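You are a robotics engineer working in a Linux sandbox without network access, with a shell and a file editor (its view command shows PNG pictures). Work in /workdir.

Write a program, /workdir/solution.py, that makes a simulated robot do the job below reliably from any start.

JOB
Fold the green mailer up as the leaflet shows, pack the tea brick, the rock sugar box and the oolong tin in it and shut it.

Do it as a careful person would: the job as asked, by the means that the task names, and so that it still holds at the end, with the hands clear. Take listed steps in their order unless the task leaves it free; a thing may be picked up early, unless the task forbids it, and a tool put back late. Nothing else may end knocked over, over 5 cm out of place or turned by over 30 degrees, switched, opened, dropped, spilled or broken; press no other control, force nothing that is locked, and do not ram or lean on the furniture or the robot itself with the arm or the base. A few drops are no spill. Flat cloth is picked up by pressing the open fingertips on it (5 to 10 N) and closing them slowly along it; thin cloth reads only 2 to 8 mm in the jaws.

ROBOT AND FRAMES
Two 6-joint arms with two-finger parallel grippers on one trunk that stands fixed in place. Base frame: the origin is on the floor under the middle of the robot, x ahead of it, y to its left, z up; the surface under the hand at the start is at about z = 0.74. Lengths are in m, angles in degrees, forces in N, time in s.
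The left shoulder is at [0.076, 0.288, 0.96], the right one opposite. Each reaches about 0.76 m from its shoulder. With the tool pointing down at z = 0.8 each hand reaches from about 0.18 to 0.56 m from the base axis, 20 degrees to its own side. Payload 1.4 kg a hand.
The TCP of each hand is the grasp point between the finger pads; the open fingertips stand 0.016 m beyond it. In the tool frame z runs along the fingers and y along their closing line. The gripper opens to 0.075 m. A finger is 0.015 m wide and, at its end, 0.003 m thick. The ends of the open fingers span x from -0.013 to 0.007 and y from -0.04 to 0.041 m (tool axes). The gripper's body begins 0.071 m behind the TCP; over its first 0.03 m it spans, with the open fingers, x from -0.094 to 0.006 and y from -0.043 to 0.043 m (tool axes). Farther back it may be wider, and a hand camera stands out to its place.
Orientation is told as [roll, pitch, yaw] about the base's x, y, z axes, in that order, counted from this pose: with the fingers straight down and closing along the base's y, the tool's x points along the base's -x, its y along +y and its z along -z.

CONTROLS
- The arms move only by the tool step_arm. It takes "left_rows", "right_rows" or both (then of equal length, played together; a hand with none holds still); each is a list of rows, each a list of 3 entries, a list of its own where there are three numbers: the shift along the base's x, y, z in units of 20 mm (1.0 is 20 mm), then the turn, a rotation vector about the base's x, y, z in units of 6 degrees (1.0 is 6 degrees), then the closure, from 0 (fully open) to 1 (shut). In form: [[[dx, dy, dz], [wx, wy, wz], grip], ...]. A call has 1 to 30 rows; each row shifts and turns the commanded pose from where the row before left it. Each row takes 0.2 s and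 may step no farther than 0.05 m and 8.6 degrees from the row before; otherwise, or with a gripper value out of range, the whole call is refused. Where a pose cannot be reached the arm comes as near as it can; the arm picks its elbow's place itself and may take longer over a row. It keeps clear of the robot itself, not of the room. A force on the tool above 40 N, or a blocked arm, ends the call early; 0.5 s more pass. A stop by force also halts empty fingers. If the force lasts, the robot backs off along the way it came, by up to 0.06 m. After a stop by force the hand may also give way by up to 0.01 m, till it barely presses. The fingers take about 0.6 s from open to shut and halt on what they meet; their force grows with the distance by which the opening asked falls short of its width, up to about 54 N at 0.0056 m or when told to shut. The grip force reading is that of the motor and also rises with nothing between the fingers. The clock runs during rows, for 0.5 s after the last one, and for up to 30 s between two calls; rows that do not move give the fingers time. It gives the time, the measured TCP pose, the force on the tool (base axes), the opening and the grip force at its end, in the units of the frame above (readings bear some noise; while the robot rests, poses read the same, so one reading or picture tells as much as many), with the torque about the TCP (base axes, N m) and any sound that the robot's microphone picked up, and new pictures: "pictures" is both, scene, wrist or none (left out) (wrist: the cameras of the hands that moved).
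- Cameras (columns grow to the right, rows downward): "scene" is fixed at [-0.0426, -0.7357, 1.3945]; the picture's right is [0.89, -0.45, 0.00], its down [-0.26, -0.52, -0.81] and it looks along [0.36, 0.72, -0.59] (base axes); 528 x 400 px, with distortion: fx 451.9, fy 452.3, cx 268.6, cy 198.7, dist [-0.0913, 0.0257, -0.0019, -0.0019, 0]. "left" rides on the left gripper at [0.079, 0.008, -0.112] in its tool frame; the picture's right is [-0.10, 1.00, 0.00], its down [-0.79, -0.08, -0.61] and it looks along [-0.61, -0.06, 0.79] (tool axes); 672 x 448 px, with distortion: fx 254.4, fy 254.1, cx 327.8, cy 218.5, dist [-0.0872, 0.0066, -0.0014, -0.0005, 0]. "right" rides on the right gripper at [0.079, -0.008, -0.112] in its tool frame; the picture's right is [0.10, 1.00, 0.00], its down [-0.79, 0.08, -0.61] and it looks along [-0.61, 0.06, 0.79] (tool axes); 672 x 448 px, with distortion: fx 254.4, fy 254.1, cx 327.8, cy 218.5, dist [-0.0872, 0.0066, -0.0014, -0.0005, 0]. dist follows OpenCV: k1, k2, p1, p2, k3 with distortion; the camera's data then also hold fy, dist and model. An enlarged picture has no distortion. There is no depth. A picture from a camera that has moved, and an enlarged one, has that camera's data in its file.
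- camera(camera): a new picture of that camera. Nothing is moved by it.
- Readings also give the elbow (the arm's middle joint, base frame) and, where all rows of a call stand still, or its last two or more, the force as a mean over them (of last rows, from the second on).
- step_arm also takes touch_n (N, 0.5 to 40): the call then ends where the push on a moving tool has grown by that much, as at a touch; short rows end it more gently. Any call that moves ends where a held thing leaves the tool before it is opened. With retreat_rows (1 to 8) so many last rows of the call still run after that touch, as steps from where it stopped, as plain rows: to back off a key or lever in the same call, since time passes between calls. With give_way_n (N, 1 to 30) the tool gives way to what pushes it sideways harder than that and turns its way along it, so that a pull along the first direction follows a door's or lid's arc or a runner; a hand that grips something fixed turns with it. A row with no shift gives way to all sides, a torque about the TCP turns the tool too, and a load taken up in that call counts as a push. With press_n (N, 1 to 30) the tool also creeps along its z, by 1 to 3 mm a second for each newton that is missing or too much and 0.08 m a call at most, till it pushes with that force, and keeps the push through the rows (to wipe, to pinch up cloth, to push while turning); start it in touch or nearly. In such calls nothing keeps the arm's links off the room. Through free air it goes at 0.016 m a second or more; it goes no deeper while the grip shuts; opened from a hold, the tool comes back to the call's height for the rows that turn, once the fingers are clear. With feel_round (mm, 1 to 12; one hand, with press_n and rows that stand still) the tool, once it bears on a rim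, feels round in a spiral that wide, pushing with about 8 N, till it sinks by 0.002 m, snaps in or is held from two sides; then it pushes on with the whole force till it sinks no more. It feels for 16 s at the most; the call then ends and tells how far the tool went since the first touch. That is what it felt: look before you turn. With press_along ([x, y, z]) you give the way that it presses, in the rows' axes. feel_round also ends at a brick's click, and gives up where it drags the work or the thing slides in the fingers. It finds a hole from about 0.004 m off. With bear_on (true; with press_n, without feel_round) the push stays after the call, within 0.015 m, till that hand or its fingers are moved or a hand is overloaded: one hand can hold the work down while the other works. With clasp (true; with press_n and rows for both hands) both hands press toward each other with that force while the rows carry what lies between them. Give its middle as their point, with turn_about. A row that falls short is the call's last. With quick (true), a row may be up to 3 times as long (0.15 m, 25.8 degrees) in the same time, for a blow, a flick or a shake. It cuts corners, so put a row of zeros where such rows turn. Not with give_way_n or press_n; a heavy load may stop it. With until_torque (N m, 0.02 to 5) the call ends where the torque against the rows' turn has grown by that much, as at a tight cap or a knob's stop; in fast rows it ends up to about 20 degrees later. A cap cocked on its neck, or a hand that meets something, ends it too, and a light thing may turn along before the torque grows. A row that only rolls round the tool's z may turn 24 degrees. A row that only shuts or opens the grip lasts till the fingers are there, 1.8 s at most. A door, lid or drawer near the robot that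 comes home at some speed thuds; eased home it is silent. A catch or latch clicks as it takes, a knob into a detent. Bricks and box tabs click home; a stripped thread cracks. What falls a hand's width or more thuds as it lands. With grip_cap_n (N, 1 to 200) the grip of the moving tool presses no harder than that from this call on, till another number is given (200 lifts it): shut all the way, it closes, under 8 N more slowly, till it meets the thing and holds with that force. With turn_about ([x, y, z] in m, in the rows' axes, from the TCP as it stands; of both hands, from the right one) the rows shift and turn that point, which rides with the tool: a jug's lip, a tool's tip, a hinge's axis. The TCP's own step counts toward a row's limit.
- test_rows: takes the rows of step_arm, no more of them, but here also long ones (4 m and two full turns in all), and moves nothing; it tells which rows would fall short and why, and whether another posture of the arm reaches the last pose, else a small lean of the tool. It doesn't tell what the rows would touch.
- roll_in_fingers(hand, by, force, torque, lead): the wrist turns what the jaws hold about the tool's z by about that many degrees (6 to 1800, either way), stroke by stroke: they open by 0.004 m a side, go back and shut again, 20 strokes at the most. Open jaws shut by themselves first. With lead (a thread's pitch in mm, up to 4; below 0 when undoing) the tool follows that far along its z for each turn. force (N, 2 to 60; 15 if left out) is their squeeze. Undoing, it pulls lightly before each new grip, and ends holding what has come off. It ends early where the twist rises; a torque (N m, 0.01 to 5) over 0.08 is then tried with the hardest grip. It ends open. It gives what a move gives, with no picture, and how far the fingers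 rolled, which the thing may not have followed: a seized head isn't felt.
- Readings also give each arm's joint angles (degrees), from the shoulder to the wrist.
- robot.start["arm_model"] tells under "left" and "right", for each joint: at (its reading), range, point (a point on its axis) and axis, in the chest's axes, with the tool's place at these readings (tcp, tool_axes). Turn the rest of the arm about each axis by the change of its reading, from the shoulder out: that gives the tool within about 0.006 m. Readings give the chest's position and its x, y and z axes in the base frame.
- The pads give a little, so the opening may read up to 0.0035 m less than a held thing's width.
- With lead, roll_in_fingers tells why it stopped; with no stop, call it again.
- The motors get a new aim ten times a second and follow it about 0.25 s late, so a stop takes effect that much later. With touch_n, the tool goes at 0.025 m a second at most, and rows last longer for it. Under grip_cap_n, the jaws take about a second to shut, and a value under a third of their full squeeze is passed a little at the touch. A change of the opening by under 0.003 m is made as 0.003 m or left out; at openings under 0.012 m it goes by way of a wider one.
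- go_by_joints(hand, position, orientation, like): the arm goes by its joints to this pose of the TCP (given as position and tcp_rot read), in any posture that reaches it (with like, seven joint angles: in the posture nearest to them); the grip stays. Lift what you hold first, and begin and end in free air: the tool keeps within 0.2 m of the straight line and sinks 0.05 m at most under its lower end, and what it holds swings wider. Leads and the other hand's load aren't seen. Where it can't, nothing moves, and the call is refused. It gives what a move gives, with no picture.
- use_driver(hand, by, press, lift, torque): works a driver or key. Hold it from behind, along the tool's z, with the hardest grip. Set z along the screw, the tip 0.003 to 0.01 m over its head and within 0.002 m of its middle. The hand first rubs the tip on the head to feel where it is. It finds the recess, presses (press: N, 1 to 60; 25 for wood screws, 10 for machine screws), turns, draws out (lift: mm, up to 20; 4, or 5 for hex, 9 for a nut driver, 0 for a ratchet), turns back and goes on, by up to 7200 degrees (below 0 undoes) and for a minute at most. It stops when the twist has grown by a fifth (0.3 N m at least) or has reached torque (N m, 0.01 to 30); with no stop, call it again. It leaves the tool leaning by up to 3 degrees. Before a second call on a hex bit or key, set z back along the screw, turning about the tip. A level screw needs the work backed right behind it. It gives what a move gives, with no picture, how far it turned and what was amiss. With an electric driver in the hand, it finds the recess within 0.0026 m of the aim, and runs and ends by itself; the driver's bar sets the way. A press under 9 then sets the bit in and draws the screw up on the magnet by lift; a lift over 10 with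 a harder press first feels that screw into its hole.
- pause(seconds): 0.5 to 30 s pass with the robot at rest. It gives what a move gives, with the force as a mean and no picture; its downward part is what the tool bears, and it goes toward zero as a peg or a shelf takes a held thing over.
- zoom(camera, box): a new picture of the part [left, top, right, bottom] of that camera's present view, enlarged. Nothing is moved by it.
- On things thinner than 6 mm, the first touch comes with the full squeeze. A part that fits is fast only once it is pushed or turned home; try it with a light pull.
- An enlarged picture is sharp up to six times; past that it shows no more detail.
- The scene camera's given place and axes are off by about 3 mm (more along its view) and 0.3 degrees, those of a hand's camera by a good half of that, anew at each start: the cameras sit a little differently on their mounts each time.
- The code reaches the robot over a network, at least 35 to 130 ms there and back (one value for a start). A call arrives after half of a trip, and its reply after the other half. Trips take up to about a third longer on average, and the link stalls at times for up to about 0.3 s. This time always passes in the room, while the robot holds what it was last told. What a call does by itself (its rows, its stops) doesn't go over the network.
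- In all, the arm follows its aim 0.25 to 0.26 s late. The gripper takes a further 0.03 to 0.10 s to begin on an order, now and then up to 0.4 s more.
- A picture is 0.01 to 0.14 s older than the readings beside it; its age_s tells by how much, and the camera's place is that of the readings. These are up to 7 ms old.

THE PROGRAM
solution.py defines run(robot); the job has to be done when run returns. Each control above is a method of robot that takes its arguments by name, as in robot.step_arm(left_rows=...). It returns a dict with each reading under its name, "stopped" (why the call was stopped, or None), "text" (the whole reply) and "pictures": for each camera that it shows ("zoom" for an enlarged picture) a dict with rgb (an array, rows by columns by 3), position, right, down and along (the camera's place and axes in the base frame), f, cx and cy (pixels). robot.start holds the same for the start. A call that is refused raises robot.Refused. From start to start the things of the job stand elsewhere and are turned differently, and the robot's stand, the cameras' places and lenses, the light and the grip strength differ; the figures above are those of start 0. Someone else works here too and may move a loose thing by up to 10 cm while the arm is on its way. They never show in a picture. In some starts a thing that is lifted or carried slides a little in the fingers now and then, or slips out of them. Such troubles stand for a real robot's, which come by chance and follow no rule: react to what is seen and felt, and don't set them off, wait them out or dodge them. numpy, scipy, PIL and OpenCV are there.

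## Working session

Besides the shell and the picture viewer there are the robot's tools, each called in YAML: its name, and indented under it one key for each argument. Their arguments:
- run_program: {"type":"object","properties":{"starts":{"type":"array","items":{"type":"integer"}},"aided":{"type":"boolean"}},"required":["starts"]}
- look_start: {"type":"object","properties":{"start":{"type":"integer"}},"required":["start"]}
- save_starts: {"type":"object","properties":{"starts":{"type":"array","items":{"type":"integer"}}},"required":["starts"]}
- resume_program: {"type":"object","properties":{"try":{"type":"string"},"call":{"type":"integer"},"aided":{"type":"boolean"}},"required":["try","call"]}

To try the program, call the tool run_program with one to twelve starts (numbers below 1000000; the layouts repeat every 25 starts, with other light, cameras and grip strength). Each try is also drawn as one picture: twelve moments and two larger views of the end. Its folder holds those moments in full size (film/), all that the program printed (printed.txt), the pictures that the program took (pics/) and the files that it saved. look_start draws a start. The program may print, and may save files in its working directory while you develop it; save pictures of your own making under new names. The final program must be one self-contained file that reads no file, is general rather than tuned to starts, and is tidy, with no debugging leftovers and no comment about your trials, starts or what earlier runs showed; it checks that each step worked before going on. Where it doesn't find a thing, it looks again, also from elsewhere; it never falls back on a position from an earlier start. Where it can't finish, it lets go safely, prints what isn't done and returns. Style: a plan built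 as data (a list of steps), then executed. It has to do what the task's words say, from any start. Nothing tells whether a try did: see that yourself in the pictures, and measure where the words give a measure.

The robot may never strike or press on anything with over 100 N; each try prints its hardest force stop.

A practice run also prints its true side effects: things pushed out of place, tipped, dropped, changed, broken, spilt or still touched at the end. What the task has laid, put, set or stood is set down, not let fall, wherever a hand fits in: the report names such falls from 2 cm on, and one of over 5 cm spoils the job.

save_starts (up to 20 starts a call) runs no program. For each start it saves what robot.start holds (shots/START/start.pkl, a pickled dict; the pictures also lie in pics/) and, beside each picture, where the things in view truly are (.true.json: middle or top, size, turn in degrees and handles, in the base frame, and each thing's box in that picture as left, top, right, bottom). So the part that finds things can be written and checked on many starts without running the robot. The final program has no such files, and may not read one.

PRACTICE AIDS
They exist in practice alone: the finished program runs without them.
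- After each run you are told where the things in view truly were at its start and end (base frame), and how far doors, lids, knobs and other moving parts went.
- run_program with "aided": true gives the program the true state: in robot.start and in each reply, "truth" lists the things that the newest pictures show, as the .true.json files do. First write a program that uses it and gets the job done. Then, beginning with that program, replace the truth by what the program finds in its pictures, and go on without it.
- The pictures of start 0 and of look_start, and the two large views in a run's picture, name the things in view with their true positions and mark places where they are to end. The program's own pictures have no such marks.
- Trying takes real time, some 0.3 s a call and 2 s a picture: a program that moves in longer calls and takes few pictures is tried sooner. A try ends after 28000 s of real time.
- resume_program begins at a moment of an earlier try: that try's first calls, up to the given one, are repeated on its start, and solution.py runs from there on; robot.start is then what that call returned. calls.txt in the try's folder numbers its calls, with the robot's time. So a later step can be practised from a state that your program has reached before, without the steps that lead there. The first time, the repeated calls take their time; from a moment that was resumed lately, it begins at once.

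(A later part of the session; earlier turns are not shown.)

```bash
cd /workdir && ls src dev runs | head -120
```

```text
dev:
base.py
build.py
cal0.pkl
cal0.py
cal1.py
cal2.py
cal21.pkl
cal4.pkl
clr.py
e1.py
e10.py
e11.py
e2.py
e3.py
e4.py
e5.py
e6.py
e7.py
e8.py
e9.py
hooks.py
kin.py
kin0.py
lay.py
mock.py
mont.py
rb.py
rect.py
rect2.py
st.py
stiff.py
summ.py
t.py
x1.py
x2.py

runs:
003_start0
004_start8
005_start8
006_start8
007_start0
007_start21
007_start4
008_start21
009_start21
010_start21
011_start21
012_start0
013_start0
014_start0
015_start0
016_start4
017_start0
018_start4
019_start4
020_start21
021_start21
022_start21
023_start21
024_start21
025_start21
026_start21
026_start4
027_start21
028_start21
029_start1
030_start1
031_start1
032_start1
033_start1
034_start1
035_start1
036_start1
037_start1
038_start1
039_start1

src:
a_geom.py
b_rig.py
c_box.py
d_look.py
e_job.py
f_lay.py
g_walls.py
h_sides.py
z_plan.py
```

```bash
cd /workdir && wc -l src/*.py && cat src/a_geom.py src/b_rig.py
```

```text
  148 src/a_geom.py
  240 src/b_rig.py
  255 src/c_box.py
   87 src/d_look.py
   75 src/e_job.py
   54 src/f_lay.py
  173 src/g_walls.py
  198 src/h_sides.py
   44 src/z_plan.py
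 1274 total
"""Fold the green mailer, pack the tea brick, the rock sugar box and the oolong tin, and shut it.

Lengths are in mm, angles in degrees, forces in N. A pose is a 4 x 4 matrix in the base frame.
"""
import copy
from collections import namedtuple
from itertools import product

import cv2
import numpy as np
from scipy import ndimage
from scipy.optimize import least_squares
from scipy.spatial import cKDTree

TABLE = 740.0
HANDS = ("left", "right")
SIDE = {"left": 1, "right": -1}


class Trouble(Exception):
    """A step did not come out as it should."""


# ---------------------------------------------------------------- geometry

DOWN = np.diag([-1.0, 1.0, -1.0])


def turn(vector):
    return cv2.Rodrigues(np.radians(np.asarray(vector, float)))[0]


def turn_of(R):
    skew = np.array([R[2, 1] - R[1, 2], R[0, 2] - R[2, 0], R[1, 0] - R[0, 1]]) / 2
    sine, cosine = np.linalg.norm(skew), (np.trace(R) - 1) / 2
    if cosine < -0.99:
        return np.degrees(cv2.Rodrigues(np.ascontiguousarray(R))[0].ravel())
    return np.degrees(skew * np.arctan2(sine, cosine) / max(sine, 1e-12))


def rx(angle):
    return turn([angle, 0, 0])


def ry(angle):
    return turn([0, angle, 0])


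def rz(angle):
    return turn([0, 0, angle])


def sin(angle):
    return np.sin(np.radians(angle))


def cos(angle):
    return np.cos(np.radians(angle))


def heading(vector):
    return np.degrees(np.arctan2(vector[1], vector[0]))


def wrap(angle, period=360):
    return (angle + period / 2) % period - period / 2


def pose(position=(0, 0, 0), R=np.eye(3)):
    T = np.eye(4)
    T[:3, :3], T[:3, 3] = R, position
    return T


def inverse(T):
    return pose(-T[:3, :3].T @ T[:3, 3], T[:3, :3].T)


def apply(T, points):
    return np.asarray(points, float) @ T[:3, :3].T + T[:3, 3]


def about(point, R):
    """The motion that turns by R round the point."""
    return pose(point - R @ point, R)


def blend(A, B, share):
    R = turn(share * turn_of(B[:3, :3] @ A[:3, :3].T)) @ A[:3, :3]
    return pose(A[:3, 3] + share * (B[:3, 3] - A[:3, 3]), R)


def gap(A, B):
    """Distance and angle between two poses."""
    return np.linalg.norm(A[:3, 3] - B[:3, 3]), np.linalg.norm(turn_of(A[:3, :3] @ B[:3, :3].T))


def span(start, end, step):
    return np.linspace(start, end, int(np.ceil(abs(end - start) / step)) + 1)


# ---------------------------------------------------------------- arm kinematics

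JOINT_LOW = np.array([-148, -88, 2, -88, 2, -118.0])
JOINT_HIGH = np.array([173, 118, 175, 88, 178, 118.0])
JOINT_SPRING = np.array([80, 80, 80, 10, 10, 10.0])      # N m per radian
JOINT_STICK = np.array([0.08, 0.33, 0.25, 0.2, 0.15, 0.12])  # lag that friction leaves
TIP = pose([-1, 0, 16])                                   # between the fingertips, from the TCP
FULL_OPEN = 75.0


def links(hand, q):
    """Frames of the six joints and of the TCP."""
    s = SIDE[hand]
    frames = [pose([60, 300 * s, 960], rz(-s * q[0]))]
    for step in (pose([20, 0, 0], ry(q[1])), pose([0, 0, 264], ry(q[2] - 90)),
                 pose([245, 0, 60], ry(q[3] - 90)), pose([0, 0, -74], rx(s * (q[4] - 90))),
                 pose(R=rz(s * q[5])), pose([-44, 0, -166.3], DOWN)):
        frames.append(frames[-1] @ step)
    return frames


def joints_for(hand, tcp):
    """Joint angles for a TCP pose, and the room they leave to the limits (below 0: out of reach)."""
    s = SIDE[hand]
    wrist = apply(tcp, [-44, 0, -166.3]) - [60, 300 * s, 960]
    swing = heading(wrist)
    M = rz(-swing) @ tcp[:3, :3] @ DOWN
    pitch = heading([M[2, 2], M[0, 2]])
    out = np.hypot(wrist[0], wrist[1]) - 20 + 74 * sin(pitch)
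    up = wrist[2] + 74 * cos(pitch)
    upper, fore, reach = 264, np.hypot(245, 60), np.hypot(out, up)
    bend = np.degrees(np.arccos(np.clip((reach ** 2 - upper ** 2 - fore ** 2) / (2 * upper * fore), -1, 1)))
    shoulder = heading([up, out]) - heading([upper + fore * cos(bend), fore * sin(bend)])
    elbow = bend + heading([245, 60])
    q = np.array([-s * swing, shoulder, elbow, pitch + 180 - shoulder - elbow,
                  90 - s * np.degrees(np.arcsin(np.clip(M[1, 2], -1, 1))), s * heading([M[1, 1], M[1, 0]])])
    return q, min((q - JOINT_LOW).min(), (JOINT_HIGH - q).min(), (upper + fore - reach) / 2)


def deflection(hand, q, point, force):
    """How far beyond q the joints must aim for the tool to push with this force at this point."""
    s, frames = SIDE[hand], links(hand, q)
    axes = np.array([F[:3, k] * sign for F, k, sign in zip(frames, (2, 1, 1, 1, 0, 2), (-s, 1, 1, 1, s, s))])
    arms = (point - np.array([F[:3, 3] for F in frames[:6]])) / 1000
    return np.degrees(np.cross(axes, arms) @ force / JOINT_SPRING)


# ---------------------------------------------------------------- the grippers' shape, from between the fingertips

def slab(*sections):
    """Corners of a convex part, from its cross-sections (z, least x, most x, least y, most y)."""
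    return np.array([(x, y, z) for z, x0, x1, y0, y1 in sections for x in (x0, x1) for y in (y0, y1)], float)


def filled(corners):
    points = [a + share * (b - a) for a in corners for b in corners for share in np.linspace(0, 0.5, 5)]
    _, first = np.unique(np.round(np.array(points) / 16), axis=0, return_index=True)
    return np.vstack([corners, np.array(points)[first]])


FINGER = [slab((0, -6, 6, 0, 2.5), (-26, -27, 6, 0, 7), (-53, -49, 7, 0, 15)),
          slab((-53, -49, 7, 0, 15), (-73, -95, 8, 0, 22), (-86, -95, 8, 0, 24))]
PALM = [slab((-86, -99, 9, -43, 43), (-109, -99, 9, -43, 43)), slab((-109, -72, -12, -30, 30), (-215, -72, -12, -30, 30)),
        slab((-120, -12, 105, -22, 22), (-155, -12, 105, -22, 22))]
FINGER_POINTS, PALM_POINTS = (np.vstack([filled(part) for part in parts]) for parts in (FINGER, PALM))
CAMERA_PLACE, CAMERA_TILT = np.array([80, 0, -128]), 17
CUBE = slab((-1, -1, 1, -1, 1), (1, -1, 1, -1, 1))


def jaws(finger, opening):
    return [(finger + [0, opening / 2, 0]) * [1, s, 1] for s in (1, -1)]


def tool(roll=0, pitch=0, yaw=0):
    """The tool's axes, turned by yaw about the upright, then leant by pitch about y and by roll about x."""
    return rx(roll) @ ry(pitch) @ rz(yaw) @ DOWN


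def looking_at(target, axes, distance):
    """The fingertip pose from which the hand's camera has the target in the free part of its picture."""
    sight = np.array([-sin(CAMERA_TILT), 0, cos(CAMERA_TILT)])
    return pose(target - axes @ (CAMERA_PLACE + distance * sight), axes)


# ---------------------------------------------------------------- the arms

OPEN, SHUT = 0.0, 1.0
# A fingertip pose, the force to exert, the closure, and where along the closing line the force acts.
Way = namedtuple("Way", "tip push grip touch", defaults=((0, 0, 0), None, 0))


def closure(opening):
    return float(np.clip(1 - opening / FULL_OPEN, OPEN, SHUT))


class Hand:
    """One arm. Its poses are the true ones of the point between the fingertips."""

    def __init__(self, name, reply):
        self.name, self.side = name, SIDE[name]
        self.offset, self.mount = np.zeros(6), np.eye(4)
        self.read(reply)
        self.eye = inverse(self.reading) @ camera_pose(reply["pictures"][name])
        self.restart(closure(self.opening))

    def read(self, reply):
        roll, pitch, yaw = reply[self.name + "_tcp_rot"]
        self.reading = pose(1000 * np.array(reply[self.name + "_position"]), rz(yaw) @ ry(pitch) @ rx(roll) @ DOWN)
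        self.q = joints_for(self.name, self.reading)[0]
        self.opening = 1000 * reply[self.name + "_gripper_width"]

    def restart(self, grip):
        """Go on from where the arm stands, as the robot does after a stop."""
        self.command, self.way = self.reading, Way(self.tip, np.zeros(3), grip)
        self.goal, self.lean, self.trim = self.q + self.offset, np.zeros(6), np.zeros(3)

    @property
    def aim(self):
        return self.way.tip

    @property
    def tip(self):
        return self.tip_at(self.q + self.offset)

    def tip_at(self, q):
        return links(self.name, q)[-1] @ TIP

    def joints(self, tip):
        return joints_for(self.name, tip @ inverse(TIP))[0]

    def room(self, tip):
        """How far the arm is from its limits, and its wrist from the robot's body, at this pose."""
        wrist = apply(tip, [-43, 0, -182])
        return min(joints_for(self.name, tip @ inverse(TIP))[1],
                   max(wrist[0] - 205, abs(wrist[1]) - 330) / 3)

    def points(self, tip, opening=None):
        """Points all over the gripper."""
        opening = self.opening if opening is None else opening
        return apply(tip, np.vstack(jaws(FINGER_POINTS, opening) + [PALM_POINTS]))

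    def parts(self):
        """Corners of the convex parts of the gripper, and of the arm behind it."""
        frames = links(self.name, self.q + self.offset)
        gripper = [jaw for part in FINGER for jaw in jaws(part, self.opening)] + PALM
        arm = [np.vstack([apply(F, CUBE * 42) for F in frames[k:k + 2]]) for k in (1, 2, 3)]
        return [apply(self.tip, part) for part in gripper] + arm

    def row(self, way):
        """The row for step_arm. It aims beyond the pose by what friction and the push take from the soft joints."""
        q = self.joints(pose(self.trim) @ way.tip)
        self.lean = np.clip(self.lean + (q - self.goal) / 0.1, -1, 1)
        self.goal, self.way = q, way
        bent = deflection(self.name, q, apply(way.tip, [0, way.touch, 0]), way.push)
        before = self.command
        self.command = links(self.name, q - self.offset + self.lean * JOINT_STICK + bent)[-1]
        return [((self.command - before)[:3, 3] / 20).tolist(),
                (turn_of(self.command[:3, :3] @ before[:3, :3].T) / 6).tolist(), float(way.grip)]

    def complete(self, ways):
        """The ways with every push and grip filled in, after the present one."""
        out = [self.way]
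        for way in ways if isinstance(ways, list) else [ways]:
            way = way if isinstance(way, Way) else Way(way)
            out.append(way._replace(push=np.array(way.push, float), grip=out[-1].grip if way.grip is None else way.grip))
        return out


class Rig:
    """Both arms and the cameras."""

    def __init__(self, robot):
        self.robot = robot
        self.left, self.right = self.hands = [Hand(name, robot.start) for name in HANDS]
        self.obstacles = np.zeros((0, 3))
        self.sounds = ""

    def other(self, hand):
        return self.right if hand is self.left else self.left

    def note(self, reply):
        for hand in self.hands:
            hand.read(reply)
        self.sounds += " ".join(str(value) for key, value in reply.items() if "sound" in key and value)

    def move(self, paths, pace=30, rest=0, may_stop=False, **options):
        """Take the hands through their ways in step, pace mm a row. Gives the reason if the robot stopped."""
        paths = {hand: hand.complete(ways) for hand, ways in paths.items()}
        count = max(map(len, paths.values()))
        paths = {hand: ways + ways[-1:] * (count - len(ways)) for hand, ways in paths.items()}
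        steps = []
        for k in range(1, count):
            legs = {hand: ways[k - 1:k + 1] for hand, ways in paths.items()}
            rows = max(max(np.divide(gap(a.tip, b.tip), (pace, 5.5))) + np.linalg.norm(b.push - a.push) / 5
                       for a, b in legs.values())
            for share in np.linspace(0, 1, max(1, int(np.ceil(rows - 0.15))) + 1)[1:]:
                steps.append({hand: Way(blend(a.tip, b.tip, share), a.push + share * (b.push - a.push), b.grip,
                                        b.touch or a.touch) for hand, (a, b) in legs.items()})
        steps += steps[-1:] * rest
        if min(hand.room(way.tip) for step in steps for hand, way in step.items()) < 0:
            raise Trouble("a pose is out of reach")
        for first in range(0, len(steps), 30):
            rows = {hand.name + "_rows": [hand.row(step[hand]) for step in steps[first:first + 30]] for hand in paths}
            stop = self.send(rows, options)
            if stop:
                for hand in paths:
                    hand.restart(hand.way.grip)
                if may_stop:
                    return stop
                raise Trouble(f"the arm stopped: {stop}")
        return None

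    def send(self, rows, options):
        try:
            reply = self.robot.step_arm(pictures="none", **rows, **options)
        except self.robot.Refused as refusal:
            return str(refusal)
        self.note(reply)
        return reply["stopped"] or next((str(value) for key, value in reply.items() if "reach" in key), None)

    def settle(self, *hands, within=0.9):
        """In free air: take up what the soft joints leave, till the fingertips are at their aim."""
        for _ in range(3):
            off = [hand for hand in hands if gap(hand.tip, hand.aim)[0] > within]
            if not off:
                return
            for hand in off:
                hand.trim = np.clip(hand.trim + 0.8 * (hand.aim - hand.tip)[:3, 3], -6, 6)
            self.move({hand: hand.aim for hand in off}, rest=1)

    def set_grip(self, hand, grip, cap=200):
        rows = int(np.ceil(abs(grip - hand.way.grip) * (3 if cap == 200 else 5)))
        return self.move({hand: hand.way._replace(grip=grip)}, rest=rows, may_stop=True, grip_cap_n=cap)

    def travel(self, hand, goal, grip=None, load=np.zeros((0, 3))):
        """Go through free air: up, across and down, no higher than it takes to keep clear of everything."""
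        if hand.room(goal) < 0:
            raise Trouble("a pose is out of reach")
        other = self.other(hand)
        things = cKDTree(np.vstack([self.obstacles, other.points(other.tip)]))
        opening = max(hand.opening, 0 if grip is None else FULL_OPEN * (1 - grip))

        def clearance(tip):
            points = np.vstack([hand.points(tip, opening), apply(tip, load)])
            apart = np.linalg.norm(apply(tip, [-43, 0, -140]) - apply(other.aim, [-43, 0, -140])) - 125
            return min(things.query(points, distance_upper_bound=60)[0].min(), points[:, 2].min() - TABLE, apart)

        def raised(tip, level):
            choices = [pose([*tip[:2, 3], level], ry(pitch) @ tip[:3, :3]) for pitch in (0, -15, -30, -45)]
            return tip if tip[2, 3] >= level else next((high for high in choices if hand.room(high) > 5), choices[0])

        needed = np.array([clearance(hand.aim) - 4, 28, clearance(goal) - 4]).clip(max=28)
        routes = []
        for level in TABLE + np.array([0, 50, 90, 140, 200, 260, 310]):
            a, b = raised(hand.aim, level), raised(goal, level)
            qa, qb = hand.joints(a), hand.joints(b)
            across = [hand.tip_at(qa + s * (qb - qa)) for s in span(0, 1, 4 / (abs(qb - qa).max() + 4))]
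            legs = [[blend(p, q, s) for s in span(0, 1, 25 / (gap(p, q)[0] + 25))] for p, q in ((hand.aim, a), (b, goal))]
            if min(hand.room(tip) for tip in across + legs[0] + legs[1]) < 0:
                continue
            shares = np.linspace(0, 1, len(across))
            wanted = np.minimum(28, np.minimum(needed[0] + 120 * shares, needed[2] + 120 * shares[::-1]))
            spare = min(min(clearance(tip) - need for tip, need in zip(across, wanted)),
                        *(clearance(tip) - need for leg, need in zip(legs, needed[::2]) for tip in leg))
            routes.append((min(spare, 0), -level, [a, a] + across[1:] + [b, goal]))
            if spare >= 0:
                break
        if not routes or max(routes)[0] < -14:
            raise Trouble(f"the {hand.name} hand has no free way")
        route = max(routes)[2]
        self.move({hand: [route[0]] + [Way(tip, grip=grip) for tip in route[1:]]}, pace=36, rest=1,
                  **({} if grip is None else {"grip_cap_n": 200}))

    def view(self, hand=None, doubt=(1.5, 0.3)):
        """A picture from this hand's camera, or from the scene camera, with the arms in it masked."""
        camera = hand.name if hand else "scene"
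        picture = self.robot.camera(camera=camera)["pictures"][camera]
        where = camera_pose(picture)
        if hand:
            hand.q = joints_for(hand.name, where @ inverse(hand.eye))[0]
            where = hand.tip @ inverse(TIP) @ hand.eye @ hand.mount
        view = View(picture, where, doubt if hand else (4, 0.3))
        for arm in self.hands:
            view.hide(arm.parts()[:5] if arm is hand else arm.parts())
        return view
```

```bash
cd /workdir && cat src/c_box.py src/d_look.py src/e_job.py src/f_lay.py
```

```text
# ---------------------------------------------------------------- the mailer
# Its frame: origin under the middle of the base, x to the right side wall, y to the lid.

CARD = 2.7
HALF_LENGTH, HALF_WIDTH, HEIGHT = 98.0, 58.8, 58.4
Panel = namedtuple("Panel", "name parent hinge axis outline")


def cut_panels():
    """The panels of the flat blank. In an outline, the edge that leaves a corner (x, y, 0) is a crease."""
    def both_halves(half):
        mirrored = [(-x, y) + tuple(before[2:]) for (x, y, *_), before in zip(half[::-1], half[-2::-1] + [(0, 0, 0)])]
        return half + mirrored

    panels = [
        Panel("base", None, (0, 0), (0, 0), [(98, -59, 0), (98, 58.6, 0), (-98, 58.6, 0), (-98, -59, 0)]),
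        Panel("front", "base", (0, -59), (-1, 0),
              both_halves([(0, -107), (7, -109.5), (10.5, -117.6), (95, -117.6, 0), (96, -59, 0)])),
        Panel("back", "base", (0, 58.6), (1, 0), [(96, 58.6, 0), (96, 116.6, 0), (-96, 116.6, 0), (-96, 58.6, 0)]),
        Panel("lid", "back", (0, 116.6), (1, 0), [(88, 116.6, 0), (88, 231.6, 0), (-88, 231.6, 0), (-88, 116.6, 0)]),
        Panel("flap", "lid", (0, 231.6), (1, 0),
              both_halves([(83.3, 231.6), (83.3, 262), (80, 273), (72, 281.5), (60.5, 284.3), (0, 284.3)])),
    ]
    right_side = [
        Panel("front ear", "front", (96, 0), (0, -1),
              [(96, -116), (125.5, -114), (150.6, -99.5), (150.6, -66), (147, -63), (96, -62.5, 0)]),
        Panel("back ear", "back", (96, 0), (0, -1),
              [(96, 62.5), (147, 63), (150.8, 66), (150.8, 99), (126.5, 113), (96, 115, 0)]),
        Panel("wall", "base", (98, 0), (0, -1), [(98, -60.5), (156.6, -60.5, 0), (156.6, 60.5), (98, 60.5, 0)]),
        Panel("top", "wall", (156.6, 0), (0, -1), [(156.6, -57), (163, -56.6, 0), (163, 56.6), (156.6, 57, 0)]),
        Panel("inner", "top", (163, 0), (0, -1),
              [(163, -56.6), (220.7, -53.3), (220.7, -42), (224.3, -40), (224.3, -23), (220.7, -21), (220.7, 21),
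               (224.3, 23), (224.3, 40), (220.7, 42), (220.7, 53.3), (163, 56.6, 0)]),
        Panel("wing", "lid", (88, 0), (0, -1),
              [(88, 118), (93.8, 120.3), (105.5, 126), (113, 131.7), (127, 149), (137.3, 168.3), (137.3, 208.3),
               (88, 225.7, 0)]),
    ]
    shared = {p.name for p in panels}
    for side, s in (("right", 1), ("left", -1)):
        for p in right_side:
            panels.append(Panel(f"{side} {p.name}", p.parent if p.parent in shared else f"{side} {p.parent}",
                                (s * p.hinge[0], 0), (0, -s), [(s * c[0],) + c[1:] for c in p.outline]))
    return panels


PANELS = cut_panels()
INDEX = {p.name: i for i, p in enumerate(PANELS)}
MAP_CORNER = np.array([-240, -130])


def chart_panels():
    """A 1 mm map of the blank (panel number + 1), points along all edges, and which crease moves which panel."""
    chart = np.zeros((430, 480), np.uint8)
    moves = np.zeros((len(PANELS), len(PANELS)))
    edges = []
    for i, p in enumerate(PANELS):
        corners = np.array([c[:2] for c in p.outline], float)
        cv2.fillPoly(chart, [np.round((corners - MAP_CORNER) * 8).astype(np.int32)], i + 1, shift=3)
        if p.parent:
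            moves[i] = moves[INDEX[p.parent]]
            moves[i, i] = 1
        winding = np.sign(cv2.contourArea(corners.astype(np.float32), True))
        for corner, a, b in zip(p.outline, corners, np.roll(corners, -1, 0)):
            length = np.linalg.norm(b - a)
            for d in np.arange(3, length - 2, 4) if length > 9 else ():
                along = (b - a) / length
                edges.append([i, len(corner) == 2, *(a + d * along), winding * along[1], -winding * along[0]])
    return chart, moves, np.array(edges)


CHART, MOVES, EDGES = chart_panels()
EDGE_PANEL, EDGE_IS_CUT = EDGES[:, 0].astype(int), EDGES[:, 1] > 0


def panel_at(points):
    """The number of the panel at these points of the flat blank, -1 beside it."""
    cell = np.round(np.clip(points[..., :2] - MAP_CORNER, 0, [479, 429])).astype(int)
    return CHART[cell[..., 1], cell[..., 0]].astype(int) - 1


class Mailer:
    """Where the mailer lies and how far each crease is folded."""

    def __init__(self, where):
        self.pose = where
        self.angles = np.zeros(len(PANELS))

    def __getitem__(self, name):
        return self.angles[INDEX[name]]

    def __setitem__(self, name, angle):
        self.angles[INDEX[name]] = angle

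    @property
    def yaw(self):
        return heading(self.pose[:, 0])

    def level(self):
        """Its frame with the base flat on the table."""
        return pose([*self.pose[:2, 3], TABLE], rz(self.yaw))

    def frames(self):
        """For each panel, the motion from the flat blank to the base frame."""
        out = [self.pose]
        for p, angle in zip(PANELS[1:], self.angles[1:]):
            out.append(out[INDEX[p.parent]] @ about(np.array([*p.hinge, CARD / 2]), turn(angle * np.array([*p.axis, 0]))))
        return np.array(out)

    def cloud(self):
        """Points spread over all of the card."""
        grid = np.mgrid[-224:225:8, -116:285:8].reshape(2, -1).T
        flat = np.vstack([grid[panel_at(grid) >= 0], EDGES[:, 2:4]])
        frames = self.frames()[np.r_[panel_at(flat[:-len(EDGES)]), EDGE_PANEL]]
        return np.einsum("nij,nj->ni", frames[:, :3, :2], flat) + frames[:, :3, 2] * CARD / 2 + frames[:, :3, 3]


# ---------------------------------------------------------------- pictures

def camera_pose(picture):
    U, _, V = np.linalg.svd(np.array([picture["right"], picture["down"], picture["along"]]).T)
    return pose(np.array(picture["position"]) * 1000, U @ V)


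class View:
    """A picture with the place of its camera."""

    def __init__(self, picture, where, doubt):
        self.picture, self.pose, self.doubt = picture, where, doubt
        self.rgb = cv2.GaussianBlur(picture["rgb"].astype(np.float32), (0, 0), 0.7)
        red, green, blue = np.moveaxis(self.rgb, 2, 0)
        self.green = (green - 0.7 * red - 0.3 * blue) / (self.rgb.mean(2) + 12)
        self.blind = np.zeros(red.shape, np.float32)

    def pixels(self, points):
        c, local = self.picture, apply(inverse(self.pose), points)
        depth = np.maximum(local[..., 2], 1.0)
        x, y = local[..., 0] / depth, local[..., 1] / depth
        if c.get("dist") is not None:
            k1, k2, p1, p2, _ = c["dist"]
            r = np.minimum(x * x + y * y, 3.5)
            k = 1 + k1 * r + k2 * r * r
            x, y = x * k + 2 * p1 * x * y + p2 * (r + 2 * x * x), y * k + p1 * (r + 2 * y * y) + 2 * p2 * x * y
        return np.stack([c["f"] * x + c["cx"], c.get("fy", c["f"]) * y + c["cy"]], -1)

    def hide(self, parts):
        """Mask what these convex parts cover."""
        for corners in parts:
            points = (corners[:, None] + np.linspace(0, 0.5, 3)[:, None, None, None] * (corners - corners[:, None])).reshape(-1, 3)
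            points = points[apply(inverse(self.pose), points)[:, 2] > 25]
            if len(points):
                outline = cv2.convexHull(np.round(self.pixels(points)).clip(-3000, 3000).astype(np.int32))
                cv2.fillConvexPoly(self.blind, outline, 1)
                cv2.polylines(self.blind, [outline], True, 1, 7)

    def read(self, layer, pixels):
        """The layer's values at a 2-D array of pixels; NaN where the camera can't see."""
        grid = pixels.astype(np.float32)
        values = cv2.remap(layer, grid, None, cv2.INTER_LINEAR)
        values[cv2.remap(self.blind, grid, None, cv2.INTER_LINEAR, borderValue=1) > 0] = np.nan
        return values


def nearest_card(frames, eye, points):
    """How far along each sight line (1 is at the point) the first card lies; inf where there is none."""
    R, origin = frames[:, :3, :3], frames[:, :3, 3]
    start = np.einsum("pji,pj->pi", R, eye - origin)[:, None]
    ray = (points - eye) @ R
    share = (CARD / 2 - start[..., 2]) / np.where(abs(ray[..., 2]) < 1e-6, 1e-6, ray[..., 2])
    hit = (panel_at(start + share[..., None] * ray) == np.arange(len(frames))[:, None]) & (share > 0)
    return np.where(hit, share, np.inf).min(0)


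def green_borders(mailer, view):
    """Where green should end in the view: at the outline, and at cut edges that show their brown inside."""
    frames, eye = mailer.frames(), view.pose[:3, 3]
    R, origin = frames[EDGE_PANEL, :3, :3], frames[EDGE_PANEL, :3, 3]
    middle = np.einsum("nij,nj->ni", R[..., :2], EDGES[:, 2:4]) + R[..., 2] * CARD / 2 + origin
    outward = np.einsum("nij,nj->ni", R[..., :2], EDGES[:, 4:6])
    sight = eye - middle
    distance = np.linalg.norm(sight, axis=1)
    face = R[..., 2] * np.sign((sight * R[..., 2]).sum(1))[:, None]
    points = middle + face * CARD / 2
    across = np.cross(np.cross(face, outward), sight)
    across *= (np.sign((across * outward).sum(1)) / (np.linalg.norm(across, axis=1) + 1e-9))[:, None]
    pixel = distance / view.picture["f"]
    brown = EDGE_IS_CUT & (-(across * face).sum(1) * CARD > 1.2 * pixel)
    beyond = nearest_card(frames, eye, points + across * (CARD + 2 * pixel)[:, None])
    within = nearest_card(frames, eye, points - outward * 1.5)
    wide = (across * outward).sum(1) > 0.12
    shown = wide & (within > 1 - 2 / distance) & (np.isinf(beyond) | brown & (beyond > 1 + 1.5 / distance))
    shown &= apply(inverse(view.pose), points)[:, 2] > 40
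    points, across = points[shown], across[shown]
    at = view.pixels(points)
    along = view.pixels(points + np.cross(face, outward)[shown]) - at
    normal = along[:, ::-1] * [1, -1] / (np.linalg.norm(along, axis=1)[:, None] + 1e-9)
    normal *= np.sign(((view.pixels(points + across) - at) * normal).sum(1))[:, None]
    return points, EDGE_PANEL[shown], at, normal


def border_offsets(view, at, normal, reach):
    """For each expected border: how many pixels further out green really ends, and whether that is found or seen."""
    steps = np.arange(-reach - 3, reach + 3.1, 0.5)
    profile = view.read(view.green, at[:, None] + steps[:, None] * normal[:, None])
    drop = np.nan_to_num(-ndimage.gaussian_filter1d(profile, 1.6, axis=1, order=1))
    weighed = np.minimum(drop, 0.04 + 0.2 * drop) * (1 - 0.5 * (steps / (reach + 3)) ** 2)
    k, i = 6 + weighed[:, 6:-6].argmax(1), np.arange(len(at))
    before, peak, after = drop[i, k - 1], drop[i, k], drop[i, k + 1]
    offset = steps[k] + np.clip(0.25 * (before - after) / np.minimum(before - 2 * peak + after, -1e-6), -0.5, 0.5)
    found = (peak > 0.015) & (profile[i, k - 4] > GREEN) & (abs(steps[k]) < reach)
    return offset, found, ~np.isnan(profile[:, len(steps) // 2])


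GREEN = 0.17
Fit = namedtuple("Fit", "mailer views spread support misfit")


def fit_mailer(guess, views, pose_doubt, angle_doubt, reaches):
    """Move the model, and the cameras within their doubt, till its borders lie on those in the pictures."""
    mailer, views, count = copy.deepcopy(guess), [copy.copy(v) for v in views], len(PANELS)
    doubt = np.concatenate([pose_doubt, angle_doubt] + [np.repeat(v.doubt, 3) for v in views]) + 1e-4
    moved = np.zeros(len(doubt))
    for reach in reaches:
        frames = mailer.frames()
        axes = np.array([F[:3, :2] @ p.axis for F, p in zip(frames, PANELS)])
        pivots = np.array([apply(F, [*p.hinge, CARD / 2]) for F, p in zip(frames, PANELS)])
        rows, errors, seen = [np.zeros((0, len(doubt)))], [np.zeros(0)], 0
        for k, view in enumerate(views):
            points, panel, at, normal = green_borders(mailer, view)
            if not len(points):
                continue
            offset, found, visible = border_offsets(view, at, normal, reach)
            seen += visible.sum()
            points, panel, at, normal = points[found], panel[found], at[found], normal[found]
            slope = np.stack([((view.pixels(points + d) - at) * normal).sum(1) for d in np.eye(3)], 1)
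            J = np.zeros((len(points), len(doubt)))
            J[:, :3], J[:, 3:6] = slope, np.radians(np.cross(points - mailer.pose[:3, 3], slope))
            J[:, 6:6 + count] = np.radians(np.einsum("npi,ni->np", np.cross(axes, points[:, None] - pivots), slope)) * MOVES[panel]
            first = 6 + count + 6 * k
            J[:, first:first + 6] = -np.hstack([slope, np.radians(np.cross(points - view.pose[:3, 3], slope))])
            rows.append(J)
            errors.append(offset[found])
        J, error, step = np.vstack(rows), np.concatenate(errors), np.zeros(len(doubt))
        for scale in np.geomspace(reach / 2, max(reach / 8, 0.6), 6):
            weight = 1 / (1 + ((error - J @ step) / scale) ** 2) / (2 * scale) ** 2
            normal_matrix = J.T @ (J * weight[:, None]) + np.diag(doubt ** -2)
            step = np.linalg.solve(normal_matrix, J.T @ (weight * error) - moved / doubt ** 2)
        moved += step
        mailer.pose = pose(mailer.pose[:3, 3] + step[:3], turn(step[3:6]) @ mailer.pose[:3, :3])
        mailer.angles += step[6:6 + count]
        for view, d in zip(views, step[6 + count:].reshape(-1, 6)):
            view.pose = pose(view.pose[:3, 3] + d[:3], turn(d[3:]) @ view.pose[:3, :3])
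    left = abs(error - J @ step)
    return Fit(mailer, views, np.linalg.inv(normal_matrix), (left < 1.2).sum(), 1 - (left < 1.2).sum() / max(seen, 1))


# ---------------------------------------------------------------- finding the mailer, and the arms' own errors

WIDE, NEAR, FINE = (40, 25, 14, 8, 4, 3), (16, 10, 6, 4, 3), (7, 4, 3)
ON_TABLE = np.array([1, 1, 0, 0, 0, 0.5])
STIFF = np.zeros(len(PANELS))
Sighting = namedtuple("Sighting", "hand q camera seen weight")


def search_mailer(mailer, views, reach, turn_reach, angle_doubt=STIFF):
    """Try the places on the table where much of the model falls on green, and give the best fit."""
    own = inverse(mailer.level())
    shape = apply(own, mailer.cloud())[::17]
    places = np.array([(x, y, 0) for x in span(-reach, reach, 18) for y in span(-reach, reach, 18)]) + mailer.level()[:3, 3]
    yaws = mailer.yaw + span(-turn_reach, turn_reach, 9)
    scores = np.zeros((len(yaws), len(places)))
    for view in views:
        bright = view.rgb.mean(2) > 0.45 * np.percentile(view.rgb.mean(2), 80)
        layer = cv2.GaussianBlur(np.where(view.green > GREEN, 1, -1.0 * bright).astype(np.float32), (0, 0), 2)
        for k, yaw in enumerate(yaws):
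            scores[k] += np.nansum(view.read(layer, view.pixels(places[:, None] + shape @ rz(yaw).T)), 1)
    fits = []
    for k in np.argsort(-scores.max(1))[:10]:
        guess = copy.deepcopy(mailer)
        guess.pose = pose(places[scores[k].argmax()], rz(yaws[k])) @ own @ mailer.pose
        fits.append(fit_mailer(guess, views, 15 * ON_TABLE, angle_doubt, WIDE))
        if fits[-1].misfit < 0.15:
            break
    return max(fits, key=merit)


def merit(fit):
    return fit.support * (1 - fit.misfit)


def track_mailer(mailer, views, unsure, shift):
    """Fit from the expected state, trying each unsure crease over its range; search if it has been moved."""
    angle_doubt = np.full(len(PANELS), 1.5)
    mailer = copy.deepcopy(mailer)
    for name, (least, most) in unsure.items():
        mailer[name], angle_doubt[INDEX[name]] = np.clip(mailer[name], least, most), 15
    pose_doubt = shift * ON_TABLE + [0, 0, 0.2, 0.2, 0.2, 0]
    best = fit_mailer(mailer, views, pose_doubt, angle_doubt, WIDE if shift > 8 else NEAR)
    if best.misfit > 0.45:
        best = max(best, search_mailer(mailer, views, 126, 27, angle_doubt), key=merit)
    for name, (least, most) in unsure.items():
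        for angle in span(least, most, 14):
            if abs(angle - best.mailer[name]) > 6:
                guess = copy.deepcopy(best.mailer)
                guess[name] = angle
                fit = fit_mailer(guess, views, pose_doubt, angle_doubt, NEAR)
                best = fit if merit(fit) > merit(best) + 2 else best
    return best


def sight_blank(rig, hand, blank, doubt):
    """Where the flat blank says that this hand's camera is, or None."""
    view = rig.view(hand, doubt)
    fit = fit_mailer(blank, [view], np.zeros(6), STIFF, WIDE)
    if fit.support < 70 or fit.misfit > 0.4:
        return None
    spread = 4 * fit.spread[-6:, -6:] + np.diag([0.3] * 3 + [0.06] * 3) ** 2
    return Sighting(hand.name, hand.q, hand.eye, inverse(blank.pose) @ fit.views[0].pose,
                    np.linalg.cholesky(np.linalg.inv(spread)).T @ np.kron(np.eye(2), blank.pose[:3, :3]))


def solve_arms(rounds):
    """Joint offsets and camera mounts of both arms, and the blank's place in each round (its pose, the sightings)."""
    def unpack(x):
        arms = {name: (p[:6], pose(p[6:9], turn(p[9:]))) for name, p in zip(HANDS, x[:24].reshape(2, 12))}
        return arms, [blank @ pose([a, b, 0], rz(c)) for (blank, _), (a, b, c) in zip(rounds, x[24:].reshape(-1, 3))]

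    def errors(x):
        arms, blanks = unpack(x)
        out = []
        for blank, (_, sightings) in zip(blanks, rounds):
            for s in sightings:
                offset, mount = arms[s.hand]
                camera = inverse(blank) @ links(s.hand, s.q + offset)[-1] @ s.camera @ mount
                out.append(s.weight @ np.r_[(camera - s.seen)[:3, 3], turn_of(camera[:3, :3] @ s.seen[:3, :3].T)])
        return np.concatenate(out + [x / doubt])

    doubt = np.r_[np.tile(np.repeat([3, 1.2, 0.15], [6, 3, 3]), 2), np.full(3 * len(rounds), 30)]
    rough = least_squares(errors, np.zeros(len(doubt)), x_scale=doubt, max_nfev=4)
    best = least_squares(errors, rough.x, x_scale=doubt, loss="soft_l1", f_scale=2.5, max_nfev=8)
    return *unpack(best.x), np.sqrt(np.mean(best.fun[:-len(doubt)][-6 * len(rounds[-1][1]):] ** 2))


# ---------------------------------------------------------------- what is known of the work

class Job:
    def __init__(self, robot):
        self.rig = Rig(robot)
        self.mailer = Mailer(pose([440, 0, TABLE]))
        self.rounds = []
        self.places = {}

    def believe(self, mailer):
        self.mailer = mailer
        self.rig.obstacles = mailer.cloud()

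    def look(self, hands=None, unsure=None, shift=4):
        """Bring the model up to date. unsure gives the range of each crease that has been worked on."""
        views = [self.rig.view(hand) for hand in hands or self.rig.hands] + [self.rig.view()]
        fit = track_mailer(self.mailer, views, unsure or {}, shift)
        if fit.support < 40 or fit.misfit > 0.5:
            raise Trouble("the mailer isn't seen as expected")
        self.believe(fit.mailer)
        return fit

    def stand_back(self, *hands, grip=None):
        """Take these hands up to their own sides, from where they overlook the work."""
        for hand in hands or self.rig.hands:
            post = looking_at(np.array([400, 70 * hand.side, TABLE]), tool(-40 * hand.side), 420)
            self.rig.travel(hand, post, grip)


def find_blank(job, attempt):
    rig = job.rig
    for hand in rig.hands[::-1]:
        target = np.array([430 + 50 * attempt, 60 * hand.side, TABLE])
        rig.travel(hand, looking_at(target, tool(-20 * hand.side, -12), 440), OPEN)
    doubt = (3, 0.5) if job.rounds else (20, 5)
    views = [rig.view()] + [rig.view(hand, doubt) for hand in rig.hands]
    fit = search_mailer(Mailer(pose([440, 0, TABLE])), views, 240, 180)
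    if fit.support < 200 or fit.misfit > 0.5:
        raise Trouble("the flat mailer isn't to be seen")
    job.believe(fit.mailer)


def gauge_arms(job, attempt, postures):
    """Look at the flat blank in many postures: its known outline shows how far the joints' readings are off."""
    rig, sightings = job.rig, []
    if attempt:
        find_blank(job, 0)
    middle = apply(job.mailer.pose, [0, 60, 0])
    for hand in rig.hands:
        job.stand_back(rig.other(hand))
        for roll, pitch, yaw, distance, ahead in postures:
            axes = tool(-roll * hand.side, pitch, yaw * hand.side)
            choices = [looking_at(middle + [ahead - back, aside * hand.side, 0], axes, distance)
                       for back in (0, 50, 100, 150) for aside in (0, 60, 120)]
            for tip in choices:
                if hand.room(tip) > 6 and hand.points(tip)[:, 0].max() < 620:
                    rig.travel(hand, tip)
                    sightings.append(sight_blank(rig, hand, job.mailer, (4, 1) if job.rounds else (20, 5)))
                    break
    sightings = [s for s in sightings if s]
    if min(sum(s.hand == name for s in sightings) for name in HANDS) < 0.6 * len(postures):
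        raise Trouble("the blank was lost from sight")
    rounds = job.rounds + [(job.mailer.pose, sightings)]
    arms, blanks, misfit = solve_arms(rounds)
    if misfit > 4:
        raise Trouble("the blank moved while it was looked at")
    job.rounds = rounds
    for hand in rig.hands:
        goal = hand.goal - hand.offset
        hand.offset, hand.mount = arms[hand.name]
        hand.goal = goal + hand.offset
        hand.way = hand.way._replace(tip=pose(-hand.trim) @ hand.tip_at(hand.goal))
    job.believe(Mailer(blanks[-1]))


# ---------------------------------------------------------------- laying the blank out

WORK_SPOT = np.array([405, 0, TABLE])
BLANK_MIDDLE = np.array([0, 46, 0])


def fingertip(point, hand, height=0):
    """The shut fingertips upright over this point of the table, leaning away from the other hand."""
    choices = [pose([*point[:2], TABLE + height], tool(-roll * hand.side, pitch))
               for roll in (14, 24) for pitch in (-10, -20, -30)]
    return next((tip for tip in choices if hand.room(tip) > 10), choices[-1])


def drag(job, touches, goal):
    """Press the fingertips on these points of the flat blank and take it to the goal pose."""
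    rig, start = job.rig, job.mailer.level()
    places = [blend(start @ pose(BLANK_MIDDLE), goal @ pose(BLANK_MIDDLE), s) @ pose(-BLANK_MIDDLE) for s in np.linspace(0, 1, 7)]
    paths = {}
    for hand, point in touches.items():
        spots = apply(inverse(start), point)
        spots = np.array([apply(place, spots) for place in places])
        axes = min((fingertip(spot, hand)[:3, :3] for spot in spots), key=lambda R: abs(R[2, 2]))
        pulls = np.gradient(spots, axis=0)
        pulls *= 3 / (np.linalg.norm(pulls, axis=1)[:, None] + 1)
        paths[hand] = [Way(pose(spot + [0, 0, 1], axes), pull + [0, 0, -9]) for spot, pull in zip(spots, pulls)]
        rig.travel(hand, pose([0, 0, 22]) @ paths[hand][0].tip, SHUT)
    rig.move({hand: [ways[0].tip, Way(ways[0].tip, (0, 0, -9))] for hand, ways in paths.items()}, pace=10, rest=1)
    rig.move(paths, pace=14, rest=1)
    rig.move({hand: [Way(hand.aim, (0, 0, -4)), hand.aim, pose([0, 0, 40]) @ hand.aim] for hand in paths})
    job.mailer.pose = goal


def lay_blank(job, attempt):
    """Bring the blank to the work spot, with its front and back walls to the two hands."""
    rig = job.rig
    for _ in range(7):
        job.stand_back()
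        job.look(shift=20)
        now = job.mailer.level()
        middle, twist = apply(now, BLANK_MIDDLE), -wrap(job.mailer.yaw, 180)
        if abs(twist) < 3 and np.linalg.norm((now[:3, 3] - WORK_SPOT) / [8, 20, 1]) < 1:
            return
        target = WORK_SPOT + (rz(job.mailer.yaw + twist) @ BLANK_MIDDLE if abs(twist) < 55 else 0)
        shift = target - middle
        if np.linalg.norm(shift) > 75:
            point = middle + 45 * shift / np.linalg.norm(shift)
            drag(job, {rig.left if (middle + target)[1] > 0 else rig.right: point}, pose(shift) @ now)
        else:
            twist = np.clip(twist, -55, 55)
            touches = {hand: middle + rz(-twist / 2) @ [0, 85 * hand.side, 0] for hand in rig.hands}
            drag(job, touches, pose(shift) @ about(middle, rz(twist)) @ now)
    raise Trouble("the blank doesn't come to lie straight")
```

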